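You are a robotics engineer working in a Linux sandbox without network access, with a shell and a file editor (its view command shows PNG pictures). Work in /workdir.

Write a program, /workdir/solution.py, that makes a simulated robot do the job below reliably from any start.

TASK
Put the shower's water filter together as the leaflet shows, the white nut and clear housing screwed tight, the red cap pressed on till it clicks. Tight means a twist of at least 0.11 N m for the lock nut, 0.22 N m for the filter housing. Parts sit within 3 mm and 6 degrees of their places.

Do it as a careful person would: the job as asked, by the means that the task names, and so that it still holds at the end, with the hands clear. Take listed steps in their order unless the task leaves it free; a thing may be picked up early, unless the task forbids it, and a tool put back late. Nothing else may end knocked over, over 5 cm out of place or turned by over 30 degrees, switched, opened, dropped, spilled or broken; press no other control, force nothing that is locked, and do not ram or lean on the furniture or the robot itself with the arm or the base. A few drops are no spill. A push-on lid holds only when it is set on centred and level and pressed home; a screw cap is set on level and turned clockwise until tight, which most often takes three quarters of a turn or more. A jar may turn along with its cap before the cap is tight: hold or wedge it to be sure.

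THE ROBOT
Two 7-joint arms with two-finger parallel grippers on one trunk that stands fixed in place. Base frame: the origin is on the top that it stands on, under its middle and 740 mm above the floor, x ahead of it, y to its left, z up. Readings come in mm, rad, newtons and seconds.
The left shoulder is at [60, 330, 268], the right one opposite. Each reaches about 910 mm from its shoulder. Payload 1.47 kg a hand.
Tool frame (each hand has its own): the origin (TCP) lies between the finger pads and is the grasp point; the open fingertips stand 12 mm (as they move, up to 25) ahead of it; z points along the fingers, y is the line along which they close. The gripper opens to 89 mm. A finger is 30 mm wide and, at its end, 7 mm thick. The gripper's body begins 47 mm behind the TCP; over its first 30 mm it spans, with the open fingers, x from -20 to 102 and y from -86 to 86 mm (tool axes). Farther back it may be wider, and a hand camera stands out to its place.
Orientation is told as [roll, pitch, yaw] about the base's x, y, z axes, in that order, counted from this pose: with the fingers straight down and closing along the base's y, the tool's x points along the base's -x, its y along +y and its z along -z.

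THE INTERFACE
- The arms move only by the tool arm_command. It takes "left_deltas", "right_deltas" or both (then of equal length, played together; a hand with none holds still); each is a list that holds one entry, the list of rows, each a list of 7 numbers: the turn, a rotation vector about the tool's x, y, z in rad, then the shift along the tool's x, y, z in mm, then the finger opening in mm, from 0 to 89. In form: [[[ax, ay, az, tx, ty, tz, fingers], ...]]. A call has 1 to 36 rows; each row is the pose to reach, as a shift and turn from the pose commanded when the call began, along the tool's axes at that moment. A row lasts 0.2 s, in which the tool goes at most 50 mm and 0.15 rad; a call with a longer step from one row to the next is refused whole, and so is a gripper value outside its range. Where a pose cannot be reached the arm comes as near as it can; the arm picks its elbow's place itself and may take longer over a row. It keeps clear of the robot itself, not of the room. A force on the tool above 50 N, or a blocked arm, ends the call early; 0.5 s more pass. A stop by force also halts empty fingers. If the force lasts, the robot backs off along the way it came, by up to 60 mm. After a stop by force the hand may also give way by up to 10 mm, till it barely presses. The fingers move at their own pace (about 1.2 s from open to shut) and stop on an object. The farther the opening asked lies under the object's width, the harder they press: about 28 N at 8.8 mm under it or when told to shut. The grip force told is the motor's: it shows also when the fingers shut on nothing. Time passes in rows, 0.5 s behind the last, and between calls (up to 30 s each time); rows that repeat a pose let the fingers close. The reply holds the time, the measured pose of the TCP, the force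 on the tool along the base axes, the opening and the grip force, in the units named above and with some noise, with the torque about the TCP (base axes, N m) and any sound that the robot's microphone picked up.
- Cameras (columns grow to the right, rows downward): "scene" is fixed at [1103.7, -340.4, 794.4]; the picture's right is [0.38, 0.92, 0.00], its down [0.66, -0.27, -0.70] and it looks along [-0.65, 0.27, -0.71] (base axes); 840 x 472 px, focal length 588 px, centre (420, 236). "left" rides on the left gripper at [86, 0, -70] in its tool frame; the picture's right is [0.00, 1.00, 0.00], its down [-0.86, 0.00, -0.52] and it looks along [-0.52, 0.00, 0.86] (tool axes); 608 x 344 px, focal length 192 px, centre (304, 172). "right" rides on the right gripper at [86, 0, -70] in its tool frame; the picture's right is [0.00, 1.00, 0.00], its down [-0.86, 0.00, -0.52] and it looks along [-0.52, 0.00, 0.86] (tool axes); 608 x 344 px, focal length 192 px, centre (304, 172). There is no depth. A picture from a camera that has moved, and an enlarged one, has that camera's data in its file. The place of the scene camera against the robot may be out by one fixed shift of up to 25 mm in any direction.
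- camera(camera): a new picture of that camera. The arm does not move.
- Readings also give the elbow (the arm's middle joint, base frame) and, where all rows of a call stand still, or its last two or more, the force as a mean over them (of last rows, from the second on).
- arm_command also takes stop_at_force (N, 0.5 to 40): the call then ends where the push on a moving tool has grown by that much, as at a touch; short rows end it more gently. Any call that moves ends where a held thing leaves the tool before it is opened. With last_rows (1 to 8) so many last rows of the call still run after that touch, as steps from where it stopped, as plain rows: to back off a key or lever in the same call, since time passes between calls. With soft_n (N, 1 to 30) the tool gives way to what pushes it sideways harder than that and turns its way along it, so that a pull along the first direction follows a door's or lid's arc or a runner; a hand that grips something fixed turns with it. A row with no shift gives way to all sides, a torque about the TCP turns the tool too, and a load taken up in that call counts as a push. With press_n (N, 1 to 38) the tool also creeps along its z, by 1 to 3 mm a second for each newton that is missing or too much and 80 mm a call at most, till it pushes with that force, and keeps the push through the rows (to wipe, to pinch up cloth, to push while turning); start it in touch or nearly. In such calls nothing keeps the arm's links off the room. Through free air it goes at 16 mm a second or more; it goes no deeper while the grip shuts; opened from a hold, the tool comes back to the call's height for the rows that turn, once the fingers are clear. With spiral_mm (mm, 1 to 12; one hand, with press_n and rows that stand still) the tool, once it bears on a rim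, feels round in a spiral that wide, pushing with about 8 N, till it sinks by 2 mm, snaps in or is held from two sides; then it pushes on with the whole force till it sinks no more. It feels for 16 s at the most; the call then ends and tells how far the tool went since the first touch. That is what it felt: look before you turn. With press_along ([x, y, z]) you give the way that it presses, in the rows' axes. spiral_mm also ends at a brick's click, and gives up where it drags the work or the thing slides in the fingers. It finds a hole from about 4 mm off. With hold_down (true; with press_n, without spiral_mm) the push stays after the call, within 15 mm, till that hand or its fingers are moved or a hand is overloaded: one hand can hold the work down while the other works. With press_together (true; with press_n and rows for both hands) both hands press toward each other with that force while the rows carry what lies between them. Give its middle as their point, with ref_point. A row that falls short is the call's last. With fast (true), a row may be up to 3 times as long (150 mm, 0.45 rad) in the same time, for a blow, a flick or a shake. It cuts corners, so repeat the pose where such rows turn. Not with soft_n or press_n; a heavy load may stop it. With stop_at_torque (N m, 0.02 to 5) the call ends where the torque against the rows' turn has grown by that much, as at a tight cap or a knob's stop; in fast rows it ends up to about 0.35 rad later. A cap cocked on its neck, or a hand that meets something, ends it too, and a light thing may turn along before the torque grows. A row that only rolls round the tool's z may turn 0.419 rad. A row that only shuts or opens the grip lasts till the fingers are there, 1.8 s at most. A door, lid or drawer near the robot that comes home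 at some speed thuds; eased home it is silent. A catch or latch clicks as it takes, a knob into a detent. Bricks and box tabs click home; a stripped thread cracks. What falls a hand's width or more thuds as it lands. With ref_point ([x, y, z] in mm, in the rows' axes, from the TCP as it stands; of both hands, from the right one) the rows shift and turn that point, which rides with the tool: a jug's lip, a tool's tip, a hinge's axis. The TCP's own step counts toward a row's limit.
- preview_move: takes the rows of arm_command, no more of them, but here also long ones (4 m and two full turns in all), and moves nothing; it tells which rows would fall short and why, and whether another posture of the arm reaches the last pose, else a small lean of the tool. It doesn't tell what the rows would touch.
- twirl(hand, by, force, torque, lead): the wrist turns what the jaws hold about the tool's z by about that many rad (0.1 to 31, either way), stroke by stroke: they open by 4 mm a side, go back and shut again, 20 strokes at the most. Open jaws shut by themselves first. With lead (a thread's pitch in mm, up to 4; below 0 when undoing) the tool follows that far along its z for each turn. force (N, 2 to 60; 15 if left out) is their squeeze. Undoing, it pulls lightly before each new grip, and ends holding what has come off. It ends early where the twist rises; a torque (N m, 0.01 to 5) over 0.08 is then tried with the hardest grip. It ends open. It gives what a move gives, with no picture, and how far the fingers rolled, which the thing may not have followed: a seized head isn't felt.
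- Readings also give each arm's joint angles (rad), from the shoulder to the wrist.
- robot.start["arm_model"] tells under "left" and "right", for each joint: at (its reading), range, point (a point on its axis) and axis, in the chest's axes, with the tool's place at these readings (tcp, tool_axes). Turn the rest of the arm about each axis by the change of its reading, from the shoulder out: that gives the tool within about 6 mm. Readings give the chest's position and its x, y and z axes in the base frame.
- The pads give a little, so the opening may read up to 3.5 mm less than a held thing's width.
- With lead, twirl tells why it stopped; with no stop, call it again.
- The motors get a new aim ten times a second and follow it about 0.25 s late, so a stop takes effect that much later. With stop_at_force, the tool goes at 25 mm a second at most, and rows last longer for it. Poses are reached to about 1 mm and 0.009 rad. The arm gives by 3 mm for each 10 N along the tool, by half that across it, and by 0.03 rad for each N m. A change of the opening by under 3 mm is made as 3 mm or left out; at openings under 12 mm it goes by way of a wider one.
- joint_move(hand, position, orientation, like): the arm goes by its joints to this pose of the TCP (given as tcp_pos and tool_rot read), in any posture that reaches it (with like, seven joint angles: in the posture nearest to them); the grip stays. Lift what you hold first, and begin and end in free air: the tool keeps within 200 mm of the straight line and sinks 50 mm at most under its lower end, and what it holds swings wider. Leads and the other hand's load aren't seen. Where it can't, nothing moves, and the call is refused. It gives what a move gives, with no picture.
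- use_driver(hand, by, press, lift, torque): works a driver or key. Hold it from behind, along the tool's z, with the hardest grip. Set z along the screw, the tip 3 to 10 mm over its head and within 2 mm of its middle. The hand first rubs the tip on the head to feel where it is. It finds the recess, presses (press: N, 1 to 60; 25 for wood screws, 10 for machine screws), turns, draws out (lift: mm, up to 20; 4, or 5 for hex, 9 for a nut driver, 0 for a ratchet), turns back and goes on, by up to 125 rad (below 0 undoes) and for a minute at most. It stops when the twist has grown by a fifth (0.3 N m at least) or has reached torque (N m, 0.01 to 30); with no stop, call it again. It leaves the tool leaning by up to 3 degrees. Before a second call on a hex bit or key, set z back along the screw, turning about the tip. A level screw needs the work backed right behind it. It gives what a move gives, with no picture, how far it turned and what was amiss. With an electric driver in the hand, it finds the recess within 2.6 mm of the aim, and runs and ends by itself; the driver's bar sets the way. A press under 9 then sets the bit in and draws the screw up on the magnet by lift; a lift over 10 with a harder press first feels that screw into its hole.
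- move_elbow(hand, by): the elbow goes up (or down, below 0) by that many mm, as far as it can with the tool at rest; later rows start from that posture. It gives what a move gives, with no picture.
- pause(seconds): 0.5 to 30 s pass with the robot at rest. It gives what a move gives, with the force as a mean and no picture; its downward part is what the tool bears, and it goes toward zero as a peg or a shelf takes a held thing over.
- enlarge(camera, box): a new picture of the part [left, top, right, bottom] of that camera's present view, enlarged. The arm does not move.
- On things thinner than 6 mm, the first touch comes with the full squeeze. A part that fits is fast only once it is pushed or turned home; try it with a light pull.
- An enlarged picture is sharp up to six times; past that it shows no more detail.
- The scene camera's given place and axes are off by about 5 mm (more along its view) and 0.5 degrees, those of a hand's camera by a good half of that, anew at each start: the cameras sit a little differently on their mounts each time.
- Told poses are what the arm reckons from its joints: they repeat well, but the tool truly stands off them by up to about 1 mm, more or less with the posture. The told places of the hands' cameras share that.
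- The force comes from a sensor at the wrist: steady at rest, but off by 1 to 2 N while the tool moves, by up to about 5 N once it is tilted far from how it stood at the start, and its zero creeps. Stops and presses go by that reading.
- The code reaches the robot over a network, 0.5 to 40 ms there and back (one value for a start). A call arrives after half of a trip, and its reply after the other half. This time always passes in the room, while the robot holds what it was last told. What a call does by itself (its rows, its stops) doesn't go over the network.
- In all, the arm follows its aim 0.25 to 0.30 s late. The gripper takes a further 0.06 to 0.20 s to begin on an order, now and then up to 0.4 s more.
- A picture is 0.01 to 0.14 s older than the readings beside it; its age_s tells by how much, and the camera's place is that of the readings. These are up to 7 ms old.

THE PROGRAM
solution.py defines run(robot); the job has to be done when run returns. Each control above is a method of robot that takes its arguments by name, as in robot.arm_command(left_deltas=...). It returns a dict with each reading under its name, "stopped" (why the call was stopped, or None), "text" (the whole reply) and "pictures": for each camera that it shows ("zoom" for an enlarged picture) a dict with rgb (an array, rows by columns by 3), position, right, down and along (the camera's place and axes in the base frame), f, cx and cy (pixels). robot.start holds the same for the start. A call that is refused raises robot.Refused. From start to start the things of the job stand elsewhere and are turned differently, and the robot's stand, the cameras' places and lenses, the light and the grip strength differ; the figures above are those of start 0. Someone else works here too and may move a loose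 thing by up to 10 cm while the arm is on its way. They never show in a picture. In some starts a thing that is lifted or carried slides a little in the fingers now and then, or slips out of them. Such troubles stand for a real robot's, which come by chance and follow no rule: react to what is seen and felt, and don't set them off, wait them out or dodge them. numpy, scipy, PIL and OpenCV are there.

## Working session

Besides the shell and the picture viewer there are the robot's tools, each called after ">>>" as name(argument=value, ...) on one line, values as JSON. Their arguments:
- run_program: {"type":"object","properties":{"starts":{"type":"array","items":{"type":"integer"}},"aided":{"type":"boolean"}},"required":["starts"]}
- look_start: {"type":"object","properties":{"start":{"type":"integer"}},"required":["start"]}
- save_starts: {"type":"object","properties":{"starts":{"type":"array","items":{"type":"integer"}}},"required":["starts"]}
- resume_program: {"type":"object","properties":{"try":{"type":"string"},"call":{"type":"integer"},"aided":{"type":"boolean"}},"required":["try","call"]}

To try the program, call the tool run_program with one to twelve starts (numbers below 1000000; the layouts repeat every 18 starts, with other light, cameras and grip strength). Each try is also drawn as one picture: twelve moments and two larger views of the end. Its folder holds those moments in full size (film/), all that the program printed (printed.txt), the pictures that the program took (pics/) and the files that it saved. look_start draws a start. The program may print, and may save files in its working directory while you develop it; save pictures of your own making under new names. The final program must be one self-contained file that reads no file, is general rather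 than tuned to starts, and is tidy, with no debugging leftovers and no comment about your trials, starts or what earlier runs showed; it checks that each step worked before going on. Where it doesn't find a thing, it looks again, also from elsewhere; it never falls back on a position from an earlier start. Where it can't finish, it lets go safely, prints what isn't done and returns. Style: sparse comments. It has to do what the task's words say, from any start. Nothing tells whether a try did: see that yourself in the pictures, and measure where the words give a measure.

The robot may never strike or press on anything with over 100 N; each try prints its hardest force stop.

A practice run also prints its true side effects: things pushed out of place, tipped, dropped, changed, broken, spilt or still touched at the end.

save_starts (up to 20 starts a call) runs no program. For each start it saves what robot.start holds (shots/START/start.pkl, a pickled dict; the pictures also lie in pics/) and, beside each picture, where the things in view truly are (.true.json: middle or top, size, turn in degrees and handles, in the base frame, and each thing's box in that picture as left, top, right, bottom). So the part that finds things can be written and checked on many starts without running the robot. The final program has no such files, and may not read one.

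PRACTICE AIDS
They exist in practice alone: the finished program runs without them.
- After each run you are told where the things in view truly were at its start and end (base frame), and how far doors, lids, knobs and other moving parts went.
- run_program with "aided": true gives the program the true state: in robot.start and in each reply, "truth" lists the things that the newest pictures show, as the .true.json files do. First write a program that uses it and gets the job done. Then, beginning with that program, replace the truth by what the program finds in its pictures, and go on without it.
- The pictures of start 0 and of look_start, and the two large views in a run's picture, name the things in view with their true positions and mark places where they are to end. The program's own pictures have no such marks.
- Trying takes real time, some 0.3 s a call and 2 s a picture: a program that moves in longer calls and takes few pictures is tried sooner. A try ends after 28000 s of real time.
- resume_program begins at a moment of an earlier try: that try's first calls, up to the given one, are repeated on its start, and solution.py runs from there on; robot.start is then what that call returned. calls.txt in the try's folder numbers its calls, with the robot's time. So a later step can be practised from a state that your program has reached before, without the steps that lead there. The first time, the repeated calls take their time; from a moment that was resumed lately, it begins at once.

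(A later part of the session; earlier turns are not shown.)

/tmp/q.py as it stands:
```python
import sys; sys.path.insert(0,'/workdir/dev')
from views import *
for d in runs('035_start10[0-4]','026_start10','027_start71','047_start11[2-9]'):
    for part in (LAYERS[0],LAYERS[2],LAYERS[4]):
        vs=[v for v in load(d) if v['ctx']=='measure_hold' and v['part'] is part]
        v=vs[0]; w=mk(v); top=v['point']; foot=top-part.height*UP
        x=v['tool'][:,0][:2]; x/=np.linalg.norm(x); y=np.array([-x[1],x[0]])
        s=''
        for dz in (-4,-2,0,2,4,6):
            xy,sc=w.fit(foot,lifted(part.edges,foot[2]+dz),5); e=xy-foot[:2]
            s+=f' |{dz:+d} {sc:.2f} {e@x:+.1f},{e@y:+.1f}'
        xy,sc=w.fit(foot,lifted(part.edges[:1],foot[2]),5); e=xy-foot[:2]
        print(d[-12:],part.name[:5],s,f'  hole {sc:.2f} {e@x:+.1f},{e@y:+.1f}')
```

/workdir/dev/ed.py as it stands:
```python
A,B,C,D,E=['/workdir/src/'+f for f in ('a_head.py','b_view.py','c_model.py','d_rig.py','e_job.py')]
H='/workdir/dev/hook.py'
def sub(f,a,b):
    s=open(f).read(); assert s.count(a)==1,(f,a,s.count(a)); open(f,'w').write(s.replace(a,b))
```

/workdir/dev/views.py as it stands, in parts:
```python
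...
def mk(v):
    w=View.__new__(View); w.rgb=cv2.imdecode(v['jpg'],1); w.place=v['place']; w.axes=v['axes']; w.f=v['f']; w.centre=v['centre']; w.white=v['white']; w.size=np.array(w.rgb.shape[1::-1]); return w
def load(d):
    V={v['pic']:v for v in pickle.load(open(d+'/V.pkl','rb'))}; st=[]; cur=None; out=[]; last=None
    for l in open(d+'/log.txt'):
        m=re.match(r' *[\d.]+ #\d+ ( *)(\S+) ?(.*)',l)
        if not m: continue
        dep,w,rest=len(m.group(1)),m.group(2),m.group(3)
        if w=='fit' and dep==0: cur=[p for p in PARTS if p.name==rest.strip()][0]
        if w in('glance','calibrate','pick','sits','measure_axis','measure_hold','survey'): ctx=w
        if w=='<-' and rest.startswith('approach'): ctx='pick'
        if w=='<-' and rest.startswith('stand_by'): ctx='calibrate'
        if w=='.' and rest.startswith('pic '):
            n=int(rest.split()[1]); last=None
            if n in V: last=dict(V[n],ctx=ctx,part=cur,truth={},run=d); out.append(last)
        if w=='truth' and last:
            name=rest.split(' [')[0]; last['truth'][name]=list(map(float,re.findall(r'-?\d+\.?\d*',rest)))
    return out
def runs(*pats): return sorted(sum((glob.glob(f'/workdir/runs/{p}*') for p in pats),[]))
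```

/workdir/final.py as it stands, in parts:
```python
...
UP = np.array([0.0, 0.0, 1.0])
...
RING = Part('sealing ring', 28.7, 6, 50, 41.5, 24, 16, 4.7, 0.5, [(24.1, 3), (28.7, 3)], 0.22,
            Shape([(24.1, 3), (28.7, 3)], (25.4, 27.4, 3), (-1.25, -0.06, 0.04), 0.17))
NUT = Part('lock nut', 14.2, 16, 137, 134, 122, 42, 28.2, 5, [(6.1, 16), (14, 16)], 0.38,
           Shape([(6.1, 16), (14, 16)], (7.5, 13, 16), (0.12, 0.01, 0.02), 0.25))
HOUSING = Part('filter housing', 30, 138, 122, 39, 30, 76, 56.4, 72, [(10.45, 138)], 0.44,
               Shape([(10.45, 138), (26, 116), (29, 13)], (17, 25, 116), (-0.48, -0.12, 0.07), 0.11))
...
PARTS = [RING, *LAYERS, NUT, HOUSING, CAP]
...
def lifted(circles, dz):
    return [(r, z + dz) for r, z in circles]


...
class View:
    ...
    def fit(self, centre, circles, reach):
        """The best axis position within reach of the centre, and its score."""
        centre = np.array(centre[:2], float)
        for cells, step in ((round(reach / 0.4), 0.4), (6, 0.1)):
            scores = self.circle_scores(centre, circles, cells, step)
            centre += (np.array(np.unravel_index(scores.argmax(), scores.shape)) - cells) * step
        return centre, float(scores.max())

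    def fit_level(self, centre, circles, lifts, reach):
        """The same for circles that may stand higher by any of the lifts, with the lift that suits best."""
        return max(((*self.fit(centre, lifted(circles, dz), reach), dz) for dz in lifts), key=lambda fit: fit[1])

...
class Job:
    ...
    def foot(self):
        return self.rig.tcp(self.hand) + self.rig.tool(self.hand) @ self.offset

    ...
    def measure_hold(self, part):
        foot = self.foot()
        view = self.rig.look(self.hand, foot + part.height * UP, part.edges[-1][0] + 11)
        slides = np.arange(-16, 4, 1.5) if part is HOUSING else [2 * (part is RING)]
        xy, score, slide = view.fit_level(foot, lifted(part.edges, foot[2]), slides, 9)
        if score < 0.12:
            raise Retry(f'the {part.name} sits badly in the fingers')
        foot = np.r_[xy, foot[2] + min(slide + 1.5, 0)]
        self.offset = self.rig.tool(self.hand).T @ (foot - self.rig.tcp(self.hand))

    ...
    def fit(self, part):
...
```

```bash
cd /workdir; sed -i 's/        v=vs\[0\]; w=mk/        if not vs: continue\n        v=vs[0]; w=mk/' /tmp/q.py; python3 /tmp/q.py
```

```text
/026_start10 steel  |-4 0.62 +0.2,+2.1 |-2 0.57 +0.4,+2.1 |+0 0.38 +0.8,+1.7 |+2 0.38 +0.9,+3.3 |+4 0.40 +0.1,+2.0 |+6 0.33 +3.2,+2.3   hole 0.63 +2.3,+2.0
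/027_start71 steel  |-4 0.59 +0.2,+1.2 |-2 0.47 +0.0,+1.2 |+0 0.47 -0.5,+1.3 |+2 0.44 -0.1,+0.8 |+4 0.37 -0.0,+0.6 |+6 0.31 +0.5,+0.4   hole 0.65 +2.3,+1.6
/027_start71 orang  |-4 0.44 -1.4,+0.8 |-2 0.59 -0.5,+1.0 |+0 0.68 -0.3,+0.9 |+2 0.64 +0.1,+0.8 |+4 0.46 +0.5,+0.5 |+6 0.44 +1.5,+0.7   hole 0.70 -0.3,+0.9
/027_start71 sedim  |-4 0.51 -1.5,+1.8 |-2 0.63 -1.2,+1.9 |+0 0.64 -0.8,+1.9 |+2 0.49 -0.4,+2.2 |+4 0.41 +0.2,+2.0 |+6 0.41 +1.4,+1.7   hole 0.76 -0.9,+2.0
035_start100 steel  |-4 0.60 -0.2,+0.3 |-2 0.48 -0.0,+0.3 |+0 0.36 -0.5,+0.9 |+2 0.46 +1.9,+0.3 |+4 0.39 +2.4,+0.3 |+6 0.33 +2.5,-0.2   hole 0.63 +1.8,+0.4
035_start100 orang  |-4 0.56 -0.1,-0.0 |-2 0.66 +0.2,-0.0 |+0 0.69 +0.3,-0.1 |+2 0.54 +0.5,-0.1 |+4 0.44 +0.9,-0.6 |+6 0.43 +2.0,+0.4   hole 0.71 +0.3,-0.1
035_start100 sedim  |-4 0.58 -0.6,-0.5 |-2 0.64 -0.3,-0.6 |+0 0.64 -0.0,-0.5 |+2 0.49 +0.2,-0.2 |+4 0.42 +0.7,-1.5 |+6 0.46 +1.9,-0.4   hole 0.70 -0.2,-0.5
035_start101 steel  |-4 0.44 +0.4,-0.9 |-2 0.43 -0.2,-0.6 |+0 0.61 -0.1,-0.8 |+2 0.59 +0.1,-0.9 |+4 0.40 +0.4,-1.4 |+6 0.40 +0.2,-0.1   hole 0.57 +1.5,-1.2
035_start101 orang  |-4 0.45 -0.3,-1.5 |-2 0.46 -0.1,-0.8 |+0 0.63 -0.0,-0.9 |+2 0.68 +0.4,-0.9 |+4 0.55 +0.7,-0.9 |+6 0.46 +1.0,-2.0   hole 0.66 +0.2,-0.9
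035_start101 sedim  |-4 0.50 +1.1,-0.9 |-2 0.51 +1.4,-0.7 |+0 0.63 +0.7,-0.4 |+2 0.67 +1.0,-0.7 |+4 0.52 +1.2,-0.8 |+6 0.48 +1.9,-1.6   hole 0.65 +2.0,-1.1
035_start102 steel  |-4 0.44 -0.3,+0.1 |-2 0.61 -0.4,+0.5 |+0 0.58 -0.2,+0.5 |+2 0.39 +0.0,+0.1 |+4 0.43 +1.6,+0.9 |+6 0.37 +0.6,-0.7   hole 0.60 +1.4,+0.5
035_start102 orang  |-4 0.46 -0.9,+0.7 |-2 0.66 -0.2,+1.1 |+0 0.70 +0.2,+1.1 |+2 0.54 +0.4,+1.1 |+4 0.44 +1.7,+0.9 |+6 0.44 +2.1,+1.0   hole 0.79 +0.1,+1.0
035_start102 sedim  |-4 0.46 -0.0,+0.8 |-2 0.66 +0.3,+0.6 |+0 0.72 +0.6,+0.5 |+2 0.53 +0.8,+0.5 |+4 0.45 +1.5,-0.6 |+6 0.45 +2.9,+0.6   hole 0.80 +0.6,+0.5
035_start103 steel  |-4 0.39 +0.9,-0.2 |-2 0.50 +0.0,+0.0 |+0 0.60 +0.2,+0.1 |+2 0.48 +0.6,+0.2 |+4 0.38 +0.4,-0.9 |+6 0.38 +0.9,+1.2   hole 0.59 +2.0,+0.4
035_start103 orang  |-4 0.45 +0.2,-0.8 |-2 0.59 +0.2,-0.2 |+0 0.68 +0.7,-0.2 |+2 0.65 +0.9,-0.3 |+4 0.46 +1.4,+0.3 |+6 0.41 +0.5,-0.1   hole 0.69 +0.5,-0.3
035_start103 sedim  |-4 0.44 +0.6,+0.3 |-2 0.51 -0.3,-0.1 |+0 0.65 +0.3,-0.1 |+2 0.68 +0.4,-0.0 |+4 0.48 +0.8,-0.3 |+6 0.43 +2.0,+0.8   hole 0.59 +2.0,+0.3
035_start104 steel  |-4 0.49 -0.5,-1.2 |-2 0.66 -0.4,-0.9 |+0 0.58 -0.2,-0.8 |+2 0.38 -0.1,-1.7 |+4 0.39 +1.0,-2.0 |+6 0.41 -0.6,-1.1   hole 0.62 +1.4,-1.0
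035_start104 orang  |-4 0.66 -0.9,-0.6 |-2 0.64 -0.7,-0.7 |+0 0.45 -0.2,-0.8 |+2 0.43 +1.1,-0.3 |+4 0.40 +1.5,-0.9 |+6 0.34 +1.8,-1.1   hole 0.74 -0.5,-0.5
035_start104 sedim  |-4 0.54 -0.5,-0.9 |-2 0.63 -0.1,-0.8 |+0 0.65 +0.1,-0.9 |+2 0.48 +0.3,-1.1 |+4 0.43 +1.2,-1.8 |+6 0.42 +2.2,-0.9   hole 0.69 -0.0,-0.9
047_start112 steel  |-4 0.43 +0.3,-0.1 |-2 0.65 +0.3,-0.3 |+0 0.57 +0.5,-0.3 |+2 0.35 +1.1,-1.5 |+4 0.39 -0.1,-0.6 |+6 0.36 +2.1,-1.2   hole 0.57 +2.2,-0.2
047_start112 orang  |-4 0.45 -1.0,-0.6 |-2 0.64 -0.7,-0.2 |+0 0.68 -0.2,-0.2 |+2 0.54 -0.1,-0.4 |+4 0.43 +0.6,-1.4 |+6 0.42 +1.6,-0.5   hole 0.72 -0.3,-0.3
047_start112 sedim  |-4 0.46 +1.0,-0.2 |-2 0.62 +0.1,-0.4 |+0 0.67 +0.4,-0.4 |+2 0.57 +0.7,-0.3 |+4 0.43 +1.7,+0.4 |+6 0.45 +2.6,-0.2   hole 0.70 +0.4,-0.3
047_start113 steel  |-4 0.44 -0.1,+0.2 |-2 0.71 -0.3,+0.3 |+0 0.67 -0.1,+0.3 |+2 0.42 +0.1,+0.0 |+4 0.41 -0.0,+1.2 |+6 0.39 -0.2,+0.3   hole 0.68 -0.1,+0.3
047_start113 orang  |-4 0.38 +0.1,-0.3 |-2 0.50 +0.6,+0.4 |+0 0.66 +0.7,+0.5 |+2 0.62 +1.3,+0.4 |+4 0.41 +1.9,+0.8 |+6 0.44 +2.9,+0.5   hole 0.72 +0.8,+0.4
047_start113 sedim  |-4 0.46 -0.1,+0.5 |-2 0.49 +0.8,-0.1 |+0 0.63 +0.1,-0.2 |+2 0.68 +0.5,-0.2 |+4 0.60 +0.7,-0.0 |+6 0.47 +0.9,+0.6   hole 0.64 +0.3,-0.1
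047_start114 steel  |-4 0.65 +0.0,+0.1 |-2 0.51 +0.4,+0.1 |+0 0.39 +0.7,-1.4 |+2 0.43 -0.3,-0.4 |+4 0.36 +2.7,-0.4 |+6 0.30 -0.0,-0.7   hole 0.60 +2.0,-0.4
047_start114 orang  |-4 0.59 -1.3,+0.4 |-2 0.66 -0.9,+0.3 |+0 0.65 -0.8,+0.3 |+2 0.47 -1.0,+0.3 |+4 0.45 -0.8,+0.3 |+6 0.37 -0.7,+0.5   hole 0.74 -0.9,+0.3
047_start114 sedim  |-4 0.45 +0.8,+0.2 |-2 0.64 +0.1,+0.0 |+0 0.66 +0.5,-0.1 |+2 0.57 +0.7,+0.0 |+4 0.47 +1.4,-1.0 |+6 0.44 +2.5,+0.1   hole 0.68 +0.4,-0.1
047_start115 steel  |-4 0.47 +0.5,-1.0 |-2 0.59 -0.2,-1.2 |+0 0.72 -0.1,-1.1 |+2 0.58 +0.1,-1.1 |+4 0.43 +1.1,-0.1 |+6 0.41 +0.8,+0.2   hole 0.60 +1.4,-0.6
047_start115 orang  |-4 0.45 -0.4,-0.1 |-2 0.69 -0.1,-0.5 |+0 0.67 +0.4,-0.5 |+2 0.65 +0.4,-0.3 |+4 0.46 +0.6,+0.2 |+6 0.47 +1.2,-1.3   hole 0.72 +0.2,-0.3
047_start115 sedim  |-4 0.48 +0.6,-0.8 |-2 0.61 -0.1,-0.9 |+0 0.64 -0.1,-1.0 |+2 0.57 +0.3,-0.8 |+4 0.43 +1.1,-0.0 |+6 0.47 +1.9,-0.8   hole 0.70 -0.0,-0.9
047_start116 steel  |-4 0.60 -0.1,-0.8 |-2 0.75 +0.1,-0.9 |+0 0.61 +0.4,-0.7 |+2 0.40 +0.4,-1.9 |+4 0.49 +2.2,-0.8 |+6 0.41 +2.5,-0.9   hole 0.83 +0.5,-0.8
047_start116 orang  |-4 0.44 +0.5,-1.2 |-2 0.66 +0.6,-0.6 |+0 0.68 +1.0,-0.7 |+2 0.61 +1.1,-0.6 |+4 0.46 +1.7,-1.6 |+6 0.43 +2.8,-0.7   hole 0.71 +0.9,-0.6
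047_start116 sedim  |-4 0.47 +0.1,-1.3 |-2 0.66 +0.3,-0.9 |+0 0.68 +0.6,-0.9 |+2 0.55 +0.8,-0.8 |+4 0.45 +1.7,-1.7 |+6 0.44 +2.7,-0.6   hole 0.72 +0.5,-0.8
047_start117 steel  |-4 0.40 +0.7,+0.7 |-2 0.57 -0.3,+0.5 |+0 0.54 -0.0,+0.6 |+2 0.38 +1.5,+1.1 |+4 0.37 +0.7,-0.7 |+6 0.37 +1.8,+0.8   hole 0.62 +1.5,+0.5
047_start117 orang  |-4 0.51 -0.4,+1.0 |-2 0.65 -0.1,+1.1 |+0 0.70 +0.1,+1.1 |+2 0.53 +0.5,+1.3 |+4 0.42 +1.3,+1.1 |+6 0.39 -0.1,+0.9   hole 0.75 +0.1,+1.1
047_start117 sedim  |-4 0.46 -0.7,+1.0 |-2 0.61 -0.4,+0.6 |+0 0.66 -0.2,+0.6 |+2 0.53 +0.1,+0.9 |+4 0.41 -0.3,+0.6 |+6 0.40 +2.0,+0.9   hole 0.72 -0.3,+0.7
047_start118 steel  |-4 0.33 +1.2,-0.3 |-2 0.38 +1.8,-0.4 |+0 0.52 +0.1,-0.2 |+2 0.44 +0.6,-0.2 |+4 0.36 +0.7,-1.4 |+6 0.38 +1.0,+0.8   hole 0.58 +1.9,-0.0
047_start118 orang  |-4 0.43 +0.6,-0.8 |-2 0.54 +0.6,-0.2 |+0 0.67 +0.9,-0.2 |+2 0.69 +1.1,-0.3 |+4 0.48 +1.5,+0.2 |+6 0.42 +2.0,+0.8   hole 0.66 +0.8,-0.1
047_start118 sedim  |-4 0.46 +1.2,-0.3 |-2 0.56 +0.2,-0.4 |+0 0.65 +0.6,-0.3 |+2 0.62 +0.8,-0.5 |+4 0.45 +1.1,-0.0 |+6 0.39 +2.8,-0.4   hole 0.67 +0.4,-0.4
047_start119 steel  |-4 0.42 +0.2,-1.1 |-2 0.57 -0.1,-0.8 |+0 0.58 +0.1,-0.9 |+2 0.43 +0.4,-0.8 |+4 0.38 -0.4,-0.5 |+6 0.38 +0.8,-2.1   hole 0.61 +1.9,-0.8
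047_start119 orang  |-4 0.44 +0.8,-1.3 |-2 0.57 +0.5,-0.8 |+0 0.67 +0.9,-0.8 |+2 0.67 +1.1,-0.8 |+4 0.49 +1.3,-1.2 |+6 0.46 +2.0,-1.6   hole 0.68 +0.9,-0.8
047_start119 sedim  |-4 0.50 +1.2,-0.9 |-2 0.59 +0.4,-0.8 |+0 0.68 +0.9,-0.7 |+2 0.66 +1.0,-0.7 |+4 0.45 +1.3,-0.2 |+6 0.44 +1.3,-1.8   hole 0.68 +0.7,-0.8
```

```bash
cd /workdir; cat > /tmp/q.py <<'EOF'
import sys; sys.path.insert(0,'/workdir/dev')
from views import *
import collections
from multiprocessing import Pool
def one(d):
    out=[]
    try: vs=[v for v in load(d) if v['ctx']=='measure_hold' and v['part'] is not HOUSING]
    except Exception as e: return out
    for v in vs:
        part=v['part']; w=mk(v); top=v['point']; foot=top-part.height*UP
        x=v['tool'][:,0][:2]; x/=np.linalg.norm(x); y=np.array([-x[1],x[0]])
        a,s0=w.fit(foot,lifted(part.edges,foot[2]+2*(part is RING)),9)
        b,s1,dz=w.fit_level(foot,lifted(part.edges,foot[2]),np.arange(-7.5,5,1.5),9)
        out.append((part.name,d[-12:],s0,s1,dz,(b-a)@x,(b-a)@y,(b-foot[:2])@x,(b-foot[:2])@y))
    return out
R=sum(Pool(8).map(one,runs('027','030','035','047')),[])
for p in PARTS:
    r=[x for x in R if x[0]==p.name]
    if not r: continue
    A=np.array([x[2:] for x in r])
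    print(p.name,len(r),'dz',dict(sorted(collections.Counter(A[:,2].tolist()).items())),'s1',np.percentile(A[:,1],[0,10,50]).round(2))
    for x in r:
        if np.hypot(x[5],x[6])>0.8: print('    ',x[1],np.round(x[2:],2))
EOF
OMP_NUM_THREADS=1 python3 /tmp/q.py; nproc
```

```text
sealing ring 80 dz {-7.5: 10, -6.0: 9, -4.5: 1, -3.0: 2, -1.5: 4, 0.0: 3, 1.5: 13, 3.0: 18, 4.5: 20} s1 [0.01 0.02 0.46]
     /027_start13 [ 0.43  0.54  4.5  -0.17  1.06 -0.67 -0.67]
     /027_start45 [ 0.35  0.46  4.5   0.44  2.94  3.61 -3.42]
     /027_start47 [ 0.4   0.44  4.5   0.06 -0.94 -0.57 -1.06]
     /030_start38 [ 0.4   0.49  0.    0.62 -0.78  1.16  1.53]
     /030_start39 [  0.     0.05  -6.    17.17 -13.     9.43  -9.07]
     /030_start44 [ 0.03  0.03  3.    1.2   0.1  -9.48 -2.6 ]
     /030_start49 [ 0.02  0.05 -7.5  -2.34 -1.95  8.36 -6.99]
     /030_start50 [-0.    0.03 -6.    2.85  0.23 11.16 -5.82]
     /030_start52 [ 0.01  0.04 -7.5   1.51 -4.06  8.87  4.93]
     /030_start54 [ 0.    0.02 -1.5  -6.71 -3.   -7.57  5.37]
     /030_start66 [ 1.000e-02  4.000e-02  3.000e+00 -1.570e+00 -2.650e+00 -2.040e+00
 -1.051e+01]
     035_start100 [ 0.01  0.03 -6.    9.03 -6.84  9.79  2.31]
     035_start101 [ 0.02  0.02 -7.5   7.64 11.77 10.76  0.45]
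     035_start102 [ 0.02  0.03 -7.5   5.88  2.82 10.17 -4.41]
     035_start103 [ 0.04  0.02  3.   17.56 -3.1  10.71  6.88]
     035_start104 [ 0.03  0.05 -1.5   1.19  0.22 11.2   6.76]
     035_start105 [-0.    0.05 -6.   17.55 -6.21 10.51  5.07]
     035_start107 [ 0.    0.05 -7.5   7.65  4.35 12.05 -3.38]
     035_start108 [-0.000e+00  2.000e-02 -7.500e+00  2.067e+01  1.015e+01  7.920e+00
  6.390e+00]
     035_start109 [ 0.01  0.04 -7.5  -0.54  1.09  9.04  5.33]
     035_start111 [ 0.01  0.03 -4.5   4.24 -1.63  7.26  6.4 ]
     047_start103 [ 1.000e-02  4.000e-02  3.000e+00 -1.667e+01  2.990e+00 -6.890e+00
  9.220e+00]
     047_start105 [-0.    0.06 -6.   16.94 -4.39  9.94  6.91]
     047_start107 [ 0.000e+00  1.000e-02 -3.000e+00 -5.500e-01  7.200e-01  3.860e+00
  1.055e+01]
     047_start112 [ 0.    0.03  4.5  -4.    2.28 -3.98 11.13]
     047_start113 [-0.000e+00  1.000e-02  4.500e+00 -4.370e+00  1.220e+00 -5.060e+00
  1.012e+01]
     047_start114 [ 0.02  0.05 -7.5  -1.5   2.44  9.01  5.29]
     047_start115 [ 0.01  0.03 -3.    2.42  1.77  6.32 -7.69]
     047_start116 [-0.    0.02 -6.   12.47 -5.14 11.81  3.21]
     047_start117 [ 0.02  0.04 -6.    0.96 -0.74  6.87  6.64]
     047_start118 [-0.    0.03 -6.    2.93 -0.66  9.09  5.35]
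     047_start119 [ 0.46  0.46  3.   -0.36  1.   -0.71  1.41]
     047_start120 [ 0.01  0.02 -7.5   6.82  2.6   4.04 -7.71]
steel strainer 84 dz {-7.5: 9, -6.0: 16, -4.5: 7, -3.0: 7, -1.5: 20, 0.0: 19, 1.5: 5, 4.5: 1} s1 [0.05 0.06 0.59]
     /027_start45 [ 0.37  0.53  4.5  -0.94 -0.06  0.36 -2.92]
     /027_start47 [ 0.5   0.78 -3.   -0.66  0.47  0.21 -0.45]
     /030_start38 [ 0.05  0.1  -7.5   8.83 -2.3   8.83 -2.4 ]
     /030_start39 [ 0.04  0.06 -7.5  -2.96 -0.57 -2.51  0.71]
     /030_start44 [ 0.05  0.07 -4.5  -2.07  0.64 -1.51  0.18]
     /030_start45 [  0.04   0.08   1.5   -3.87  -0.67 -11.11   6.21]
     /030_start48 [ 0.05  0.07 -6.   -2.96 -0.46 -1.47  0.44]
     /030_start49 [ 0.05  0.07 -6.   -2.64 -1.05 -1.65  0.39]
     /030_start50 [ 0.04  0.1  -6.   10.58 -3.18 10.4  -2.12]
     /030_start52 [ 0.04  0.05 -6.   -8.68  3.58 -7.55  4.02]
     /030_start54 [  0.06   0.07  -1.5    3.64 -13.94  -6.72  -7.54]
     /030_start55 [ 0.05  0.06 -7.5  -3.49  0.82 -2.37  0.22]
     /030_start66 [ 0.04  0.07 -6.   -0.64 -0.57 -1.87  0.32]
     035_start100 [ 0.04  0.06 -7.5  -1.86  3.   -1.56 -1.38]
     035_start101 [ 0.05  0.06 -4.5  -2.12  0.91 -1.1   0.7 ]
     035_start102 [ 0.04  0.06 -6.    8.51 -2.26  8.43 -2.79]
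     035_start104 [ 0.05  0.07 -7.5   5.28 -2.03  6.22 -2.86]
     035_start105 [ 0.05  0.07 -3.    8.49 -1.41  9.18 -2.02]
     035_start106 [ 0.04  0.07 -6.   -2.61 -0.88 -0.97  0.51]
     035_start107 [ 0.04  0.07 -7.5  -6.39 -1.55 -3.74 -0.33]
     035_start108 [ 0.05  0.08 -6.   -3.05  1.02 -2.12  0.25]
     035_start109 [ 0.05  0.06 -4.5  -2.33 -0.13 -1.33  0.48]
     035_start110 [ 0.06  0.08 -7.5  -4.29  0.23 -3.52  0.39]
     047_start105 [ 0.04  0.06 -6.   -1.94 -0.93 -1.39 -0.62]
     047_start107 [ 0.04  0.06 -6.   -2.18 -0.28 -3.95 -0.4 ]
     047_start112 [ 0.04  0.07 -6.   -2.93  0.91 -1.39 -0.24]
     047_start113 [ 0.05  0.07 -4.5  -2.43  0.77 -1.53 -0.29]
     047_start114 [ 0.39  0.67 -4.5  -0.64  1.36  0.09 -0.05]
     047_start114 [ 0.04  0.05 -3.    7.84  0.71  9.59 -1.34]
     047_start114 [ 0.04  0.06 -6.   -3.18 -0.48 -1.79  0.03]
     047_start115 [ 0.04  0.07 -7.5  -3.27 -0.19  6.67  3.81]
     047_start116 [ 0.05  0.06 -6.   -2.35  0.91 -2.82  0.03]
     047_start117 [ 0.04  0.07 -6.   -2.75  0.99 -1.38  0.16]
     047_start118 [ 0.05  0.06 -6.   -3.1   0.79 -3.39 -0.06]
     047_start119 [ 0.05  0.07 -6.   -2.63  0.59 -1.39 -0.06]
     047_start120 [ 0.05  0.08 -4.5  -2.05 -0.13 -1.4  -0.47]
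gold cartridge 81 dz {-7.5: 17, -6.0: 8, -3.0: 6, -1.5: 9, 0.0: 30, 1.5: 7, 3.0: 3, 4.5: 1} s1 [0.06 0.07 0.63]
     /030_start38 [ 0.09  0.11 -6.   -2.1   0.19 -1.5   0.79]
     /030_start39 [  0.05   0.07   1.5  -12.09   2.49 -10.66   2.91]
     /030_start44 [  0.05   0.07   3.   -12.12   3.42 -10.53   2.65]
     /030_start45 [ 0.05  0.07 -3.   10.1  -3.29  0.25 -0.13]
     /030_start48 [ 0.05  0.06 -7.5  -2.94  1.1  -0.15  0.14]
     /030_start49 [  0.05   0.07  -7.5  -11.33   1.26  -9.93   1.65]
     /030_start50 [ 0.08  0.08 -6.   -2.02 -0.58 -1.8  -0.62]
     /030_start52 [ 0.06  0.07  1.5  -9.94  4.66 -8.59  4.33]
     /030_start54 [ 0.06  0.09 -7.5  -4.58 -0.56 -3.47 -0.92]
     /030_start55 [  0.06   0.11   3.   -10.86   2.73  -9.75   3.56]
     /030_start66 [ 0.08  0.08 -6.   -2.52  1.   -1.96  0.14]
     035_start101 [ 0.05  0.07 -7.5  -4.34  0.78 -2.28  0.49]
     035_start102 [  0.07   0.09   3.   -10.25   4.33  -9.63   3.53]
     035_start103 [ 0.04  0.07 -6.   -3.94 -0.71 -1.61 -0.55]
     035_start103 [ 0.05  0.09 -7.5  -0.09 -1.98 -7.44  0.43]
     035_start104 [ 0.06  0.08 -6.   -1.59  0.64 -1.   -0.37]
     035_start105 [ 0.06  0.09 -3.   -0.68 -0.84 -0.1  -0.35]
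     035_start106 [  0.05   0.11  -7.5  -10.95  -0.47  -9.03  -0.61]
     035_start107 [ 0.05  0.08 -7.5  -4.17 -0.03 -3.66 -0.66]
     035_start108 [ 0.04  0.1  -6.   -7.46 -1.   -6.43 -0.33]
     035_start109 [ 0.06  0.08 -6.   -2.48  0.31 -1.28  0.26]
     035_start110 [ 0.05  0.09 -6.   -1.39 -0.28 -3.67 -0.09]
     035_start111 [ 0.06  0.09 -3.   -0.38  0.76  0.89 -0.96]
     047_start103 [  0.05   0.1   -7.5  -14.66  -3.09  -5.73  -0.17]
     047_start105 [  0.07   0.11  -7.5  -10.74  -0.37  -9.63   0.09]
     047_start107 [ 0.05  0.08 -7.5  -4.03  0.15 -3.25 -0.33]
     047_start112 [  0.05   0.08  -7.5  -10.42   0.36  -9.3   -0.94]
     047_start113 [ 0.05  0.09 -7.5  -5.41  0.17 -4.07  0.11]
     047_start114 [ 0.05  0.07 -7.5  -2.74  1.31 -2.62 -0.03]
     047_start116 [ 0.06  0.08 -7.5  -0.64 -2.26 -6.44  0.04]
     047_start117 [  0.06   0.11  -7.5  -12.29   0.93 -11.33   0.19]
     047_start118 [ 0.05  0.07 -7.5  -3.87  1.01 -1.36 -0.09]
     047_start119 [ 0.08  0.09 -7.5  -3.04 -0.95 -2.75 -0.42]
orange cartridge 79 dz {-7.5: 19, -6.0: 12, -4.5: 2, -3.0: 1, -1.5: 8, 0.0: 17, 1.5: 18, 3.0: 1, 4.5: 1} s1 [0.1  0.11 0.67]
     /027_start45 [ 0.45  0.67  4.5   0.82  0.7   0.54 -3.46]
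     /030_start38 [ 0.08  0.17 -6.   -2.33  0.46 -1.71 -0.2 ]
     /030_start39 [ 0.08  0.11 -6.   -4.1  -0.16 -3.06 -1.02]
     /030_start45 [ 0.08  0.14 -7.5  -1.8   1.12 -1.61  0.14]
     /030_start48 [ 0.07  0.14 -7.5  -1.31  2.99 -0.37  0.34]
     /030_start49 [ 0.12  0.2  -7.5  -0.97  0.24 -2.04 -0.31]
     /030_start52 [ 0.09  0.13 -6.   -0.18  1.13 -0.32  0.86]
     /030_start54 [ 0.1   0.22 -7.5  -2.22  0.4  -1.09 -0.25]
     /030_start55 [ 0.09  0.12 -7.5  -2.01  0.07 -0.49 -0.07]
     /030_start66 [ 0.1   0.14 -7.5  -0.71  1.85 -1.55  0.71]
     035_start101 [ 0.1   0.12 -4.5  -1.41  0.75 -1.75 -0.09]
     035_start103 [ 0.09  0.15 -7.5  -3.71  0.05 -2.19 -0.08]
     035_start104 [ 0.08  0.13 -7.5  -0.67 -1.46 -0.24 -0.44]
     035_start105 [ 0.07  0.12 -6.   -1.19  0.53 -0.2  -0.58]
     035_start106 [  0.07   0.11   1.5  -11.19  -1.41 -11.74  -1.86]
     035_start107 [ 0.09  0.17 -7.5  -2.55  0.21 -0.95  0.89]
     035_start108 [ 0.08  0.15 -6.   -1.88  0.08 -1.52  0.12]
     035_start109 [ 0.1   0.13 -7.5  -1.69  0.44 -1.3  -0.33]
     035_start110 [ 0.12  0.19 -6.   -0.51 -1.2  -2.51 -0.27]
     035_start111 [ 0.07  0.1  -1.5   8.25  1.08 11.35  1.59]
     047_start103 [ 0.11  0.16 -6.   -2.06 -0.27 -1.21 -0.15]
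     047_start105 [ 0.07  0.11 -6.   12.57  3.15  0.31 -0.28]
     047_start107 [ 0.09  0.17 -7.5  -2.48  0.15 -1.48 -0.39]
     047_start113 [ 0.13  0.16 -7.5   8.7   3.27 -2.37  0.07]
     047_start115 [ 0.1   0.12 -4.5  -0.88  0.96 -0.62 -0.38]
     047_start116 [ 0.09  0.12 -7.5  -2.14  0.22 -3.72 -0.42]
     047_start117 [ 0.07  0.1  -7.5  -2.02 -0.18 -0.42 -0.57]
     047_start118 [ 0.06  0.11 -7.5  -3.37 -0.82 -3.09 -0.06]
     047_start119 [ 0.09  0.14 -7.5  -3.54 -0.05 -3.2  -0.9 ]
     047_start120 [ 0.09  0.15 -6.   -0.79  0.47 -1.61 -0.68]
black cartridge 79 dz {-7.5: 20, -6.0: 3, -4.5: 4, -1.5: 20, 0.0: 25, 1.5: 5, 4.5: 2} s1 [0.07 0.1  0.67]
     /030_start38 [ 0.08  0.12 -6.   -3.44  0.31  4.01 -0.13]
     /030_start39 [ 0.08  0.13 -4.5  -1.57 -4.05  5.6  -2.82]
     /030_start44 [ 0.09  0.09 -6.   -1.63  0.77  6.28  1.7 ]
     /030_start45 [ 0.07  0.09 -7.5  -1.59 -0.26 -0.2  -0.37]
     /030_start48 [ 0.07  0.11 -7.5  -2.33  1.46  7.38  1.24]
     /030_start49 [ 0.09  0.14 -7.5  -2.05 -0.83  5.8   0.5 ]
     /030_start50 [ 0.08  0.15 -7.5  14.35  2.81  3.82  1.54]
     /030_start52 [ 0.13  0.14 -7.5   9.2  -0.61  2.84  2.34]
     /030_start54 [ 0.07  0.09 -7.5  -1.13  1.27 -0.9  -0.02]
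     /030_start55 [ 0.12  0.14 -7.5  11.1  -5.96  4.67 -0.84]
     /030_start66 [ 0.08  0.16 -7.5   2.83 -1.28  4.36  0.96]
     035_start101 [ 0.08  0.11 -7.5  -4.7  -2.03  4.08 -3.19]
     035_start102 [ 0.11  0.16 -7.5  -2.13  0.35  5.67 -0.23]
     035_start104 [ 0.08  0.12 -1.5   6.37 -0.99  5.89 -0.62]
     035_start105 [ 0.08  0.13 -7.5  -2.33  0.15  5.88 -0.79]
     035_start106 [ 0.08  0.12 -7.5  -2.88 -2.43  5.18 -1.97]
     035_start107 [  0.06   0.07   4.5  -11.51  -0.67 -10.94  -0.94]
     035_start108 [ 0.08  0.09 -1.5   0.98 -0.3  -5.11 -3.38]
     035_start110 [  0.06   0.12   1.5  -22.17  -2.42 -11.83  -2.4 ]
     035_start111 [ 0.09  0.13 -7.5  10.75  3.54  2.87 -1.2 ]
     047_start103 [ 0.06  0.08 -4.5   7.75 -1.18  8.64 -1.65]
     047_start105 [ 0.11  0.15 -7.5  -2.11  0.19  4.61 -1.39]
     047_start112 [ 0.08  0.09 -1.5  -0.81 -0.03  8.35 -0.66]
     047_start113 [  0.1    0.1    1.5    1.03  -0.   -10.67  -2.29]
     047_start114 [ 0.09  0.11 -6.   -3.13  2.21  4.85  0.84]
     047_start115 [ 0.09  0.14 -4.5   2.56  0.35  3.06  0.65]
     047_start116 [ 0.09  0.14 -7.5  -2.68 -1.63  5.1  -1.7 ]
     047_start117 [ 0.1   0.13 -7.5   3.01 -1.16  4.62 -1.34]
     047_start118 [ 0.04  0.1  -7.5   4.63 -3.01  4.83 -1.99]
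     047_start119 [ 0.08  0.12 -7.5  -2.85 -2.01  5.77 -2.34]
     047_start120 [ 0.11  0.17 -7.5  12.12  4.09  5.02  0.21]
sediment pad 79 dz {-7.5: 33, -6.0: 2, -1.5: 3, 0.0: 25, 1.5: 14, 3.0: 1, 4.5: 1} s1 [0.13 0.2  0.64]
     /030_start38 [ 0.26  0.31 -6.   -1.08  0.82  2.8  -0.62]
     /030_start44 [ 0.15  0.21 -7.5  -1.34  3.59  1.58  1.42]
     /030_start45 [ 0.11  0.17 -6.    1.21  3.92  1.16  0.67]
     /030_start48 [ 0.11  0.2  -7.5  -1.64  2.2  -0.17  0.7 ]
     /030_start49 [ 0.11  0.22 -7.5   0.11 -2.79  1.9  -1.1 ]
     /030_start50 [ 0.1   0.22 -7.5  -1.36  3.36 -1.4  -0.27]
     /030_start52 [ 0.12  0.21 -7.5  -1.52  1.39  1.22 -1.12]
     /030_start54 [ 0.16  0.23 -7.5  -0.55  1.38 -0.08 -0.7 ]
     /030_start55 [ 0.16  0.28 -7.5  -1.17 -1.53 -0.59 -0.25]
     /030_start66 [ 0.18  0.29 -7.5   0.31  2.1   2.08 -1.2 ]
     035_start100 [ 0.18  0.3  -7.5  -2.05 -0.14  2.4   0.08]
     035_start101 [ 0.12  0.25 -7.5   0.6   2.85  2.49 -0.26]
     035_start102 [ 0.11  0.22 -7.5  -2.33  0.    2.56 -0.35]
     035_start103 [ 0.13  0.2  -7.5  -1.2  -1.63 -0.86 -0.34]
     035_start104 [ 0.09  0.2  -7.5   0.03 -2.51  2.32 -0.1 ]
     035_start105 [ 0.15  0.28 -7.5  -0.99 -1.53  2.14 -0.33]
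     035_start106 [ 0.09  0.18 -7.5  -2.14  0.5   0.69 -0.98]
     035_start107 [ 0.07  0.14 -7.5  -0.79 -1.85  0.04 -0.14]
     035_start108 [ 0.11  0.2  -7.5  -1.19 -1.68 -1.26 -0.43]
     035_start110 [ 0.13  0.22 -7.5  -1.06 -1.23 -0.49 -0.51]
     035_start111 [ 0.15  0.29 -7.5  -1.13  1.41  2.65  0.49]
     047_start103 [ 0.1   0.21 -7.5  -0.57 -1.51 -0.24 -1.  ]
     047_start105 [ 0.14  0.22 -7.5  -2.57  1.51  1.97  0.32]
     047_start107 [ 0.09  0.13 -7.5  -3.5   0.88  0.22 -0.23]
     047_start112 [ 0.09  0.2  -7.5   1.32 -1.51  2.35 -0.56]
     047_start113 [ 0.12  0.26 -7.5  -2.36 -2.81  0.59 -0.93]
     047_start114 [ 0.08  0.19 -7.5  -0.74 -1.23  0.76  0.52]
     047_start115 [ 0.15  0.29 -7.5  -0.76 -1.79  1.22 -0.05]
     047_start116 [ 0.1   0.23 -7.5   1.94 -1.04  2.45 -0.51]
     047_start117 [ 0.1   0.22 -7.5  -1.04  1.38  2.28 -0.35]
     047_start119 [ 0.1   0.21 -7.5  -3.72  2.53 -1.17  0.69]
     047_start120 [ 0.09  0.2  -7.5   1.36  2.58  2.84 -0.36]
lock nut 44 dz {-1.5: 1, 0.0: 7, 1.5: 17, 3.0: 13, 4.5: 6} s1 [0.37 0.4  0.43]
     /027_start13 [ 0.39  0.45  4.5   0.95 -0.32  0.33 -0.79]
     /027_start45 [ 0.35  0.45  4.5   1.05 -0.35 -0.47 -3.28]
     /030_start48 [ 0.38  0.42  3.    0.84  0.18 -0.68  0.89]
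     /030_start66 [ 0.39  0.4   3.    1.19 -0.2   2.14  0.69]
     035_start105 [ 0.42  0.44  4.5   0.91 -0.17  0.39  0.31]
     035_start110 [ 0.37  0.43  3.    0.75  0.67 -0.01  0.28]
     047_start114 [ 0.38  0.4   4.5   0.81  0.02  0.4  -0.1 ]
     047_start119 [ 0.41  0.43  4.5   1.1   0.03  1.02 -0.57]
dust cap 41 dz {-3.0: 4, -1.5: 5, 0.0: 18, 1.5: 11, 3.0: 3} s1 [0.74 0.78 0.79]
2
```

```bash
cd /workdir; sed -i "s/        if w in('glance',/        if w=='lower': ctx='lower'\n        if w in('glance',/" dev/views.py; sed -i "s/runs('027','030','035','047')/runs('030','035','047')/; s/Pool(8)/Pool(2)/" /tmp/q.py; OMP_NUM_THREADS=1 python3 /tmp/q.py
```

```text
sealing ring 35 dz {0.0: 3, 1.5: 7, 3.0: 12, 4.5: 13} s1 [0.42 0.47 0.51]
     /030_start38 [ 0.4   0.49  0.    0.62 -0.78  1.16  1.53]
     047_start119 [ 0.46  0.46  3.   -0.36  1.   -0.71  1.41]
steel strainer 37 dz {-4.5: 2, -3.0: 2, -1.5: 14, 0.0: 16, 1.5: 3} s1 [0.31 0.58 0.67]
     047_start114 [ 0.39  0.67 -4.5  -0.64  1.36  0.09 -0.05]
gold cartridge 36 dz {-3.0: 1, -1.5: 7, 0.0: 25, 1.5: 3} s1 [0.61 0.64 0.69]
orange cartridge 35 dz {-3.0: 1, -1.5: 5, 0.0: 14, 1.5: 14, 3.0: 1} s1 [0.66 0.66 0.69]
black cartridge 35 dz {-1.5: 13, 0.0: 19, 1.5: 3} s1 [0.6  0.67 0.71]
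sediment pad 35 dz {-1.5: 2, 0.0: 21, 1.5: 11, 3.0: 1} s1 [0.64 0.64 0.67]
lock nut 35 dz {-1.5: 1, 0.0: 7, 1.5: 13, 3.0: 11, 4.5: 3} s1 [0.38 0.4  0.43]
     /030_start48 [ 0.38  0.42  3.    0.84  0.18 -0.68  0.89]
     /030_start66 [ 0.39  0.4   3.    1.19 -0.2   2.14  0.69]
     035_start105 [ 0.42  0.44  4.5   0.91 -0.17  0.39  0.31]
     035_start110 [ 0.37  0.43  3.    0.75  0.67 -0.01  0.28]
     047_start114 [ 0.38  0.4   4.5   0.81  0.02  0.4  -0.1 ]
     047_start119 [ 0.41  0.43  4.5   1.1   0.03  1.02 -0.57]
dust cap 34 dz {-3.0: 2, -1.5: 5, 0.0: 13, 1.5: 11, 3.0: 3} s1 [0.74 0.78 0.8 ]
```

```bash
cd /workdir; cat > /tmp/p.py <<'EOF'
from ed import *
sub(E,"        slides = np.arange(-16, 4, 1.5) if part is HOUSING else [2 * (part is RING)]\n","        slides = np.arange(-16.5 if part is HOUSING else -7.5, 1 if part is NUT else 5, 1.5)\n")
EOF
cd dev && PYTHONPATH=. python3 /tmp/p.py; cd ..; grep -n "no way to reach" runs/047_start120/log.txt | head -2; n=$(grep -n "no way to reach" runs/047_start120/log.txt | head -1 | cut -d: -f1); sed -n "$((n-32)),$((n+30))p" runs/047_start120/log.txt | cut -c1-230
```

```text
379: 191.1 #146    !! first_reached Retry('no way to reach there was found')
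380: 191.1 #146   !! carry Retry('no way to reach there was found')
 191.1 #132    park left
 191.1 #133      . preview right hand would fall short: row 2, 3, 4, 5 (row 2: joint 7 at its end (1 is at the shoulder); short by 128.0 mm and 0.506 rad; another posture of the arm reaches the las
 191.1 #134      . preview right hand would fall short: row 2, 3, 4, 5, 6, 7, 8, 9, 10, 11, 12 (row 2: joint 1, 6 at its end (1 is at the shoulder); short by 11.0 mm and 0.209 rad; another posture 
 191.1 #135      . preview right hand would fall short: row 1, 2, 3, 4, 5 (row 1: joint 7 at its end (1 is at the shoulder); short by 6.0 mm and 0.035 rad; another posture of the arm reaches the la
 191.1 #136      . preview right hand would fall short: row 2, 3, 4, 5, 6, 7, 8, 9, 10, 11, 12 (row 2: joint 1, 6 at its end (1 is at the shoulder); short by 11.0 mm and 0.244 rad; another posture 
 191.1 #136    swing right [536.36, 81.27, 184.5, 1.8, 0.7]
 191.1 #136    <- swing False
 191.1 #136    travel -> False
 191.1 #136    park left
 191.1 #137      . preview right hand would fall short: row 2, 3, 4, 5, 6 (row 2: joint 6, 7 at its end (1 is at the shoulder); short by 96.0 mm and 0.541 rad; another posture of the arm reaches th
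 191.1 #138      . preview right hand would fall short: row 2, 3, 4, 5, 6, 7, 8, 9, 10, 11 (row 2: joint 1, 6 at its end (1 is at the shoulder); short by 17.0 mm and 0.262 rad; another posture of t
 191.1 #139      . preview right hand would fall short: row 1, 2, 3, 4, 5, 6 (row 1: joint 6, 7 at its end (1 is at the shoulder); short by 5.0 mm and 0.035 rad; another posture of the arm reaches 
 191.1 #140      . preview right hand would fall short: row 2, 3, 4, 5, 6, 7, 8, 9, 10, 11 (row 2: joint 1, 6 at its end (1 is at the shoulder); short by 16.0 mm and 0.297 rad; another posture of t
 191.1 #140    swing right [571.63, 99.67, 184.5, 2.32, 0.7]
 191.1 #140    <- swing False
 191.1 #140    travel -> False
 191.1 #140    park left
 191.1 #141      . preview right hand would fall short: row 1, 2, 3, 4 (row 1: joint 1 at its end (1 is at the shoulder); short by 116.0 mm and 0.175 rad; another posture of the arm reaches the las
 191.1 #142      . preview right hand would fall short: row 1, 2, 3, 4 (row 1: joint 1 at its end (1 is at the shoulder); short by 105.0 mm and 0.209 rad; another posture of the arm reaches the las
 191.1 #142    swing right [444.11, 139.02, 184.5, 0.24, 0.7]
 191.1 #142    <- swing False
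 191.1 #142    travel -> False
 191.1 #142    park left
 191.1 #143      . preview right hand would fall short: row 2, 3, 4, 5, 6 (row 2: joint 1 at its end (1 is at the shoulder); short by 119.0 mm and 0.489 rad; another posture of the arm reaches the 
 191.1 #144      . preview right hand would fall short: row 2, 3, 4, 5, 6, 7, 8, 9, 10, 11 (row 2: joint 6, 7 at its end (1 is at the shoulder); short by 45.0 mm and 0.611 rad; another posture of t
 191.1 #145      . preview right hand would fall short: row 1, 2, 3, 4, 5, 6 (row 1: joint 1 at its end (1 is at the shoulder); short by 3.0 mm and 0.017 rad; another posture of the arm reaches the
 191.1 #146      . preview right hand would fall short: row 2, 3, 4, 5, 6, 7, 8, 9, 10, 11 (row 2: joint 6, 7 at its end (1 is at the shoulder); short by 41.0 mm and 0.628 rad; another posture of t
 191.1 #146    travel -> False
 191.1 #146    park left
 191.1 #146    swing right [445.24, 178.78, 184.5, -0.28, 0.7]
 191.1 #146    <- swing False
 191.1 #146    travel -> False
 191.1 #146    !! first_reached Retry('no way to reach there was found')
 191.1 #146   !! carry Retry('no way to reach there was found')
 191.1 #146  !! place Retry('no way to reach there was found')
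 191.1 #146  put_back
 194.0 #148     . arm r 9  [486.800,-104.200,92.100] F [0.000,0.300,-0.400] M -0.030 w 41.700 j [3.03, -0.21, -2.49, 2.31, 2.49, 0.03, -2.71]  
 194.0 #148   travel -> True
 198.0 #149     . arm r 18 {stop_at_f:3} [486.600,-105.900,46.900] F [-0.300,0.400,-0.800] M -0.070 w 41.700 j [3.07, -0.34, -2.6, 2.29, 2.75, 0.12, -3.06]  
 198.9 #150     . arm r 1  [486.600,-105.900,46.900] F [-0.300,0.300,-0.200] M -0.060 w 53.600 j [3.07, -0.34, -2.6, 2.29, 2.75, 0.12, -3.07]  
 200.6 #151     . arm r 5  [487.200,-106.200,205.600] F [-0.400,0.300,-0.300] M -0.060 w 53.600 j [2.08, -0.41, -1.38, 2.21, 2.28, -0.41, -2.58]  
 200.6 #151  pick orange cartridge
 200.6 #151   approach orange cartridge
 200.6 #151    pickings -> [St(2.3,r,2.81,0),St(2.4,r,2.98,0),St(2.5,r,0.71,0),St(2.6,r,-3.14,0)..61]
 200.6 #151    park left
 200.6 #152      . preview right hand would fall short: row 2, 3, 4, 5 (row 2: joint 7 at its end (1 is at the shoulder); short by 12.0 mm and 0.524 rad; another posture of the arm reaches the last
 200.6 #153      . preview right hand would fall short: row 3, 4, 5, 6, 7, 8 (row 3: joint 1, 6 at its end (1 is at the shoulder); short by 7.0 mm and 0.541 rad; another posture of the arm reaches 
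 200.6 #154      . preview right hand would fall short: row 3, 4, 5, 6, 7 (row 3: joint 6, 7 at its end (1 is at the shoulder); short by 13.0 mm and 0.524 rad; another posture of the arm reaches th
 200.6 #155      . preview right hand would fall short: row 4, 5, 6, 7, 8, 9, 10 (row 4: joint 5, 6 at its end (1 is at the shoulder); short by 2.0 mm and 0.07 rad; another posture of the arm reach
 200.6 #155    swing right [537.7, -117.35, 205.0, 2.81, 0.7]
 202.8 #156       . arm r 6  [486.500,-106.200,390.000] F [-0.400,0.100,-0.500] M -0.050 w 53.600 j [2.2, -0.61, -1.16, 1.71, 2.33, -1.03, -2.74]  
 207.9 #157       . joi r 0 {like:[-0.038,0.444,0.355,1.075..7]} [464.100,-149.800,389.700] F [0.500,0.700,0.100] M 0.060 w 53.600 j [-0.05, 0.45, 0.38, 1.07, 0.31, 2.19, -2.36]  
 207.9 #157    <- swing True
 209.6 #159      . arm r 6  [537.900,-116.400,204.400] F [0.300,0.900,0.000] M 0.070 w 88.700 j [0.02, 0.75, 0.36, 1.12, 0.19, 1.85, -2.44]  
 209.6 #159    travel -> True
 209.6 #159    first_reached -> St(2.3,r,2.81,0)
 209.6 #159    glance right [491.16, -101.24] orange cartridge
 209.6 #160       . pic 37 {camera:right, box:[130,84,477,280]} 
 209.6 #160     find -> {orange ca:[[492.16, -102.24],0.591], sediment :[[423.16, -209.24],0.455], black car:[[571.16, -26.24],0.286]}
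 209.6 #160     find_fallen -> [[491.16, -101.24],0,-1]
 209.6 #160    <- glance True
 209.6 #160   <- approach [[492.16, -102.24],3,None]
 209.6 #160   pickings -> [St(1.9,r,2.81,0),St(2.0,r,2.98,0),St(2.2,r,-3.14,0),St(2.4,r,-2.97,0)..36]
```

```bash
cd /workdir; for s in "105 met.something" "114 close.well"; do set -- $s; n=$(grep -n "$2" runs/047_start$1/log.txt | head -1 | cut -d: -f1); sed -n "$((n-8)),$((n+1))p" runs/047_start$1/log.txt | cut -c1-250; echo; awk -v n=$n 'NR>n && /fit \[.*21.050,[12]4/ {print; c++; if(c>0) exit}' runs/047_start$1/log.txt | cut -c1-200; echo; done
```

```text
  79.1 #53     . arm r 1  [329.100,-118.800,204.600] F [0.100,0.300,0.200] M -0.030 w 53.900 j [-1.72, 0.1, 2.76, 2.27, -0.56, 1.47, 2.46]  
  79.1 #53   travel -> True
  79.1 #53   first_reached -> St(1.7,r,-1.22,0)
  85.2 #54     . arm r 8 {stop_at_f:5} [328.400,-120.400,65.800] F [0.200,0.200,0.300] M -0.030 w 53.900 j [-1.54, -0.24, 2.52, 2.4, -0.49, 1.05, 2.54]  
  85.2 #55     . pic 18 {camera:right, box:[231,184,375,266]} 
  85.2 #55   fit [330.0, -123.0] [[6.400,14],[19.450,14],[21.050,14]] 8 -> [[329.9, -123.3],0.746]
  85.9 #56     . arm r 1  [329.100,-119.000,48.300] F [0.100,0.100,0.000] M -0.020 w 53.900 j [-1.58, -0.3, 2.56, 2.39, -0.48, 1.0, 2.55]  
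  87.3 #57     . arm r 4 {stop_at_f:3} [328.400,-118.100,40.200] F [0.200,0.400,1.100] M -0.070 w 53.900 j [-1.58, -0.31, 2.56, 2.39, -0.46, 0.97, 2.54] stopped in row 4 (right hand): the force on the tool changed by as much as was asked; the  
  87.3 #57  !! pick Retry('the fingers met something at the steel strainer')
  87.3 #57  put_back

 106.5 #67   fit [306.9, -143.3] [[6.400,14],[19.450,14],[21.050,14]] 8 -> [[306.7, -142.9],0.861]

 223.2 #179   travel -> True
 223.2 #179   first_reached -> St(1.5,r,2.28,0)
 229.0 #180     . arm r 8 {stop_at_f:5} [253.200,-142.500,75.500] F [0.100,-0.100,0.200] M 0.050 w 54.000 j [1.61, -0.74, -1.47, 2.83, -0.14, 0.75, -1.86]  
 229.0 #181     . pic 42 {camera:right, box:[232,184,376,266]} 
 229.0 #181   fit [250.98, -139.88] [[6.400,24],[19.450,24],[21.050,24]] 8 -> [[250.78, -139.38],0.744]
 229.8 #182     . arm r 1  [253.600,-143.400,57.700] F [0.100,-0.200,-0.200] M 0.030 w 54.000 j [1.7, -0.72, -1.58, 2.82, -0.15, 0.7, -1.89]  
 231.4 #183     . arm r 5 {stop_at_f:3} [254.300,-142.400,38.100] F [-0.200,0.100,0.000] M 0.040 w 54.000 j [1.8, -0.7, -1.7, 2.82, -0.17, 0.63, -1.92]  
 233.1 #184     . arm r 1  [254.300,-142.200,38.000] F [0.000,0.000,-0.100] M 0.040 w 0.000 j [1.8, -0.7, -1.7, 2.82, -0.17, 0.62, -1.92]  
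 233.1 #184  !! pick Retry('the fingers did not close well on the orange cartridge')
 233.1 #184  put_back

 252.4 #196   fit [194.78, -196.38] [[6.400,24],[19.450,24],[21.050,24]] 8 -> [[194.58, -195.78],0.755]
```

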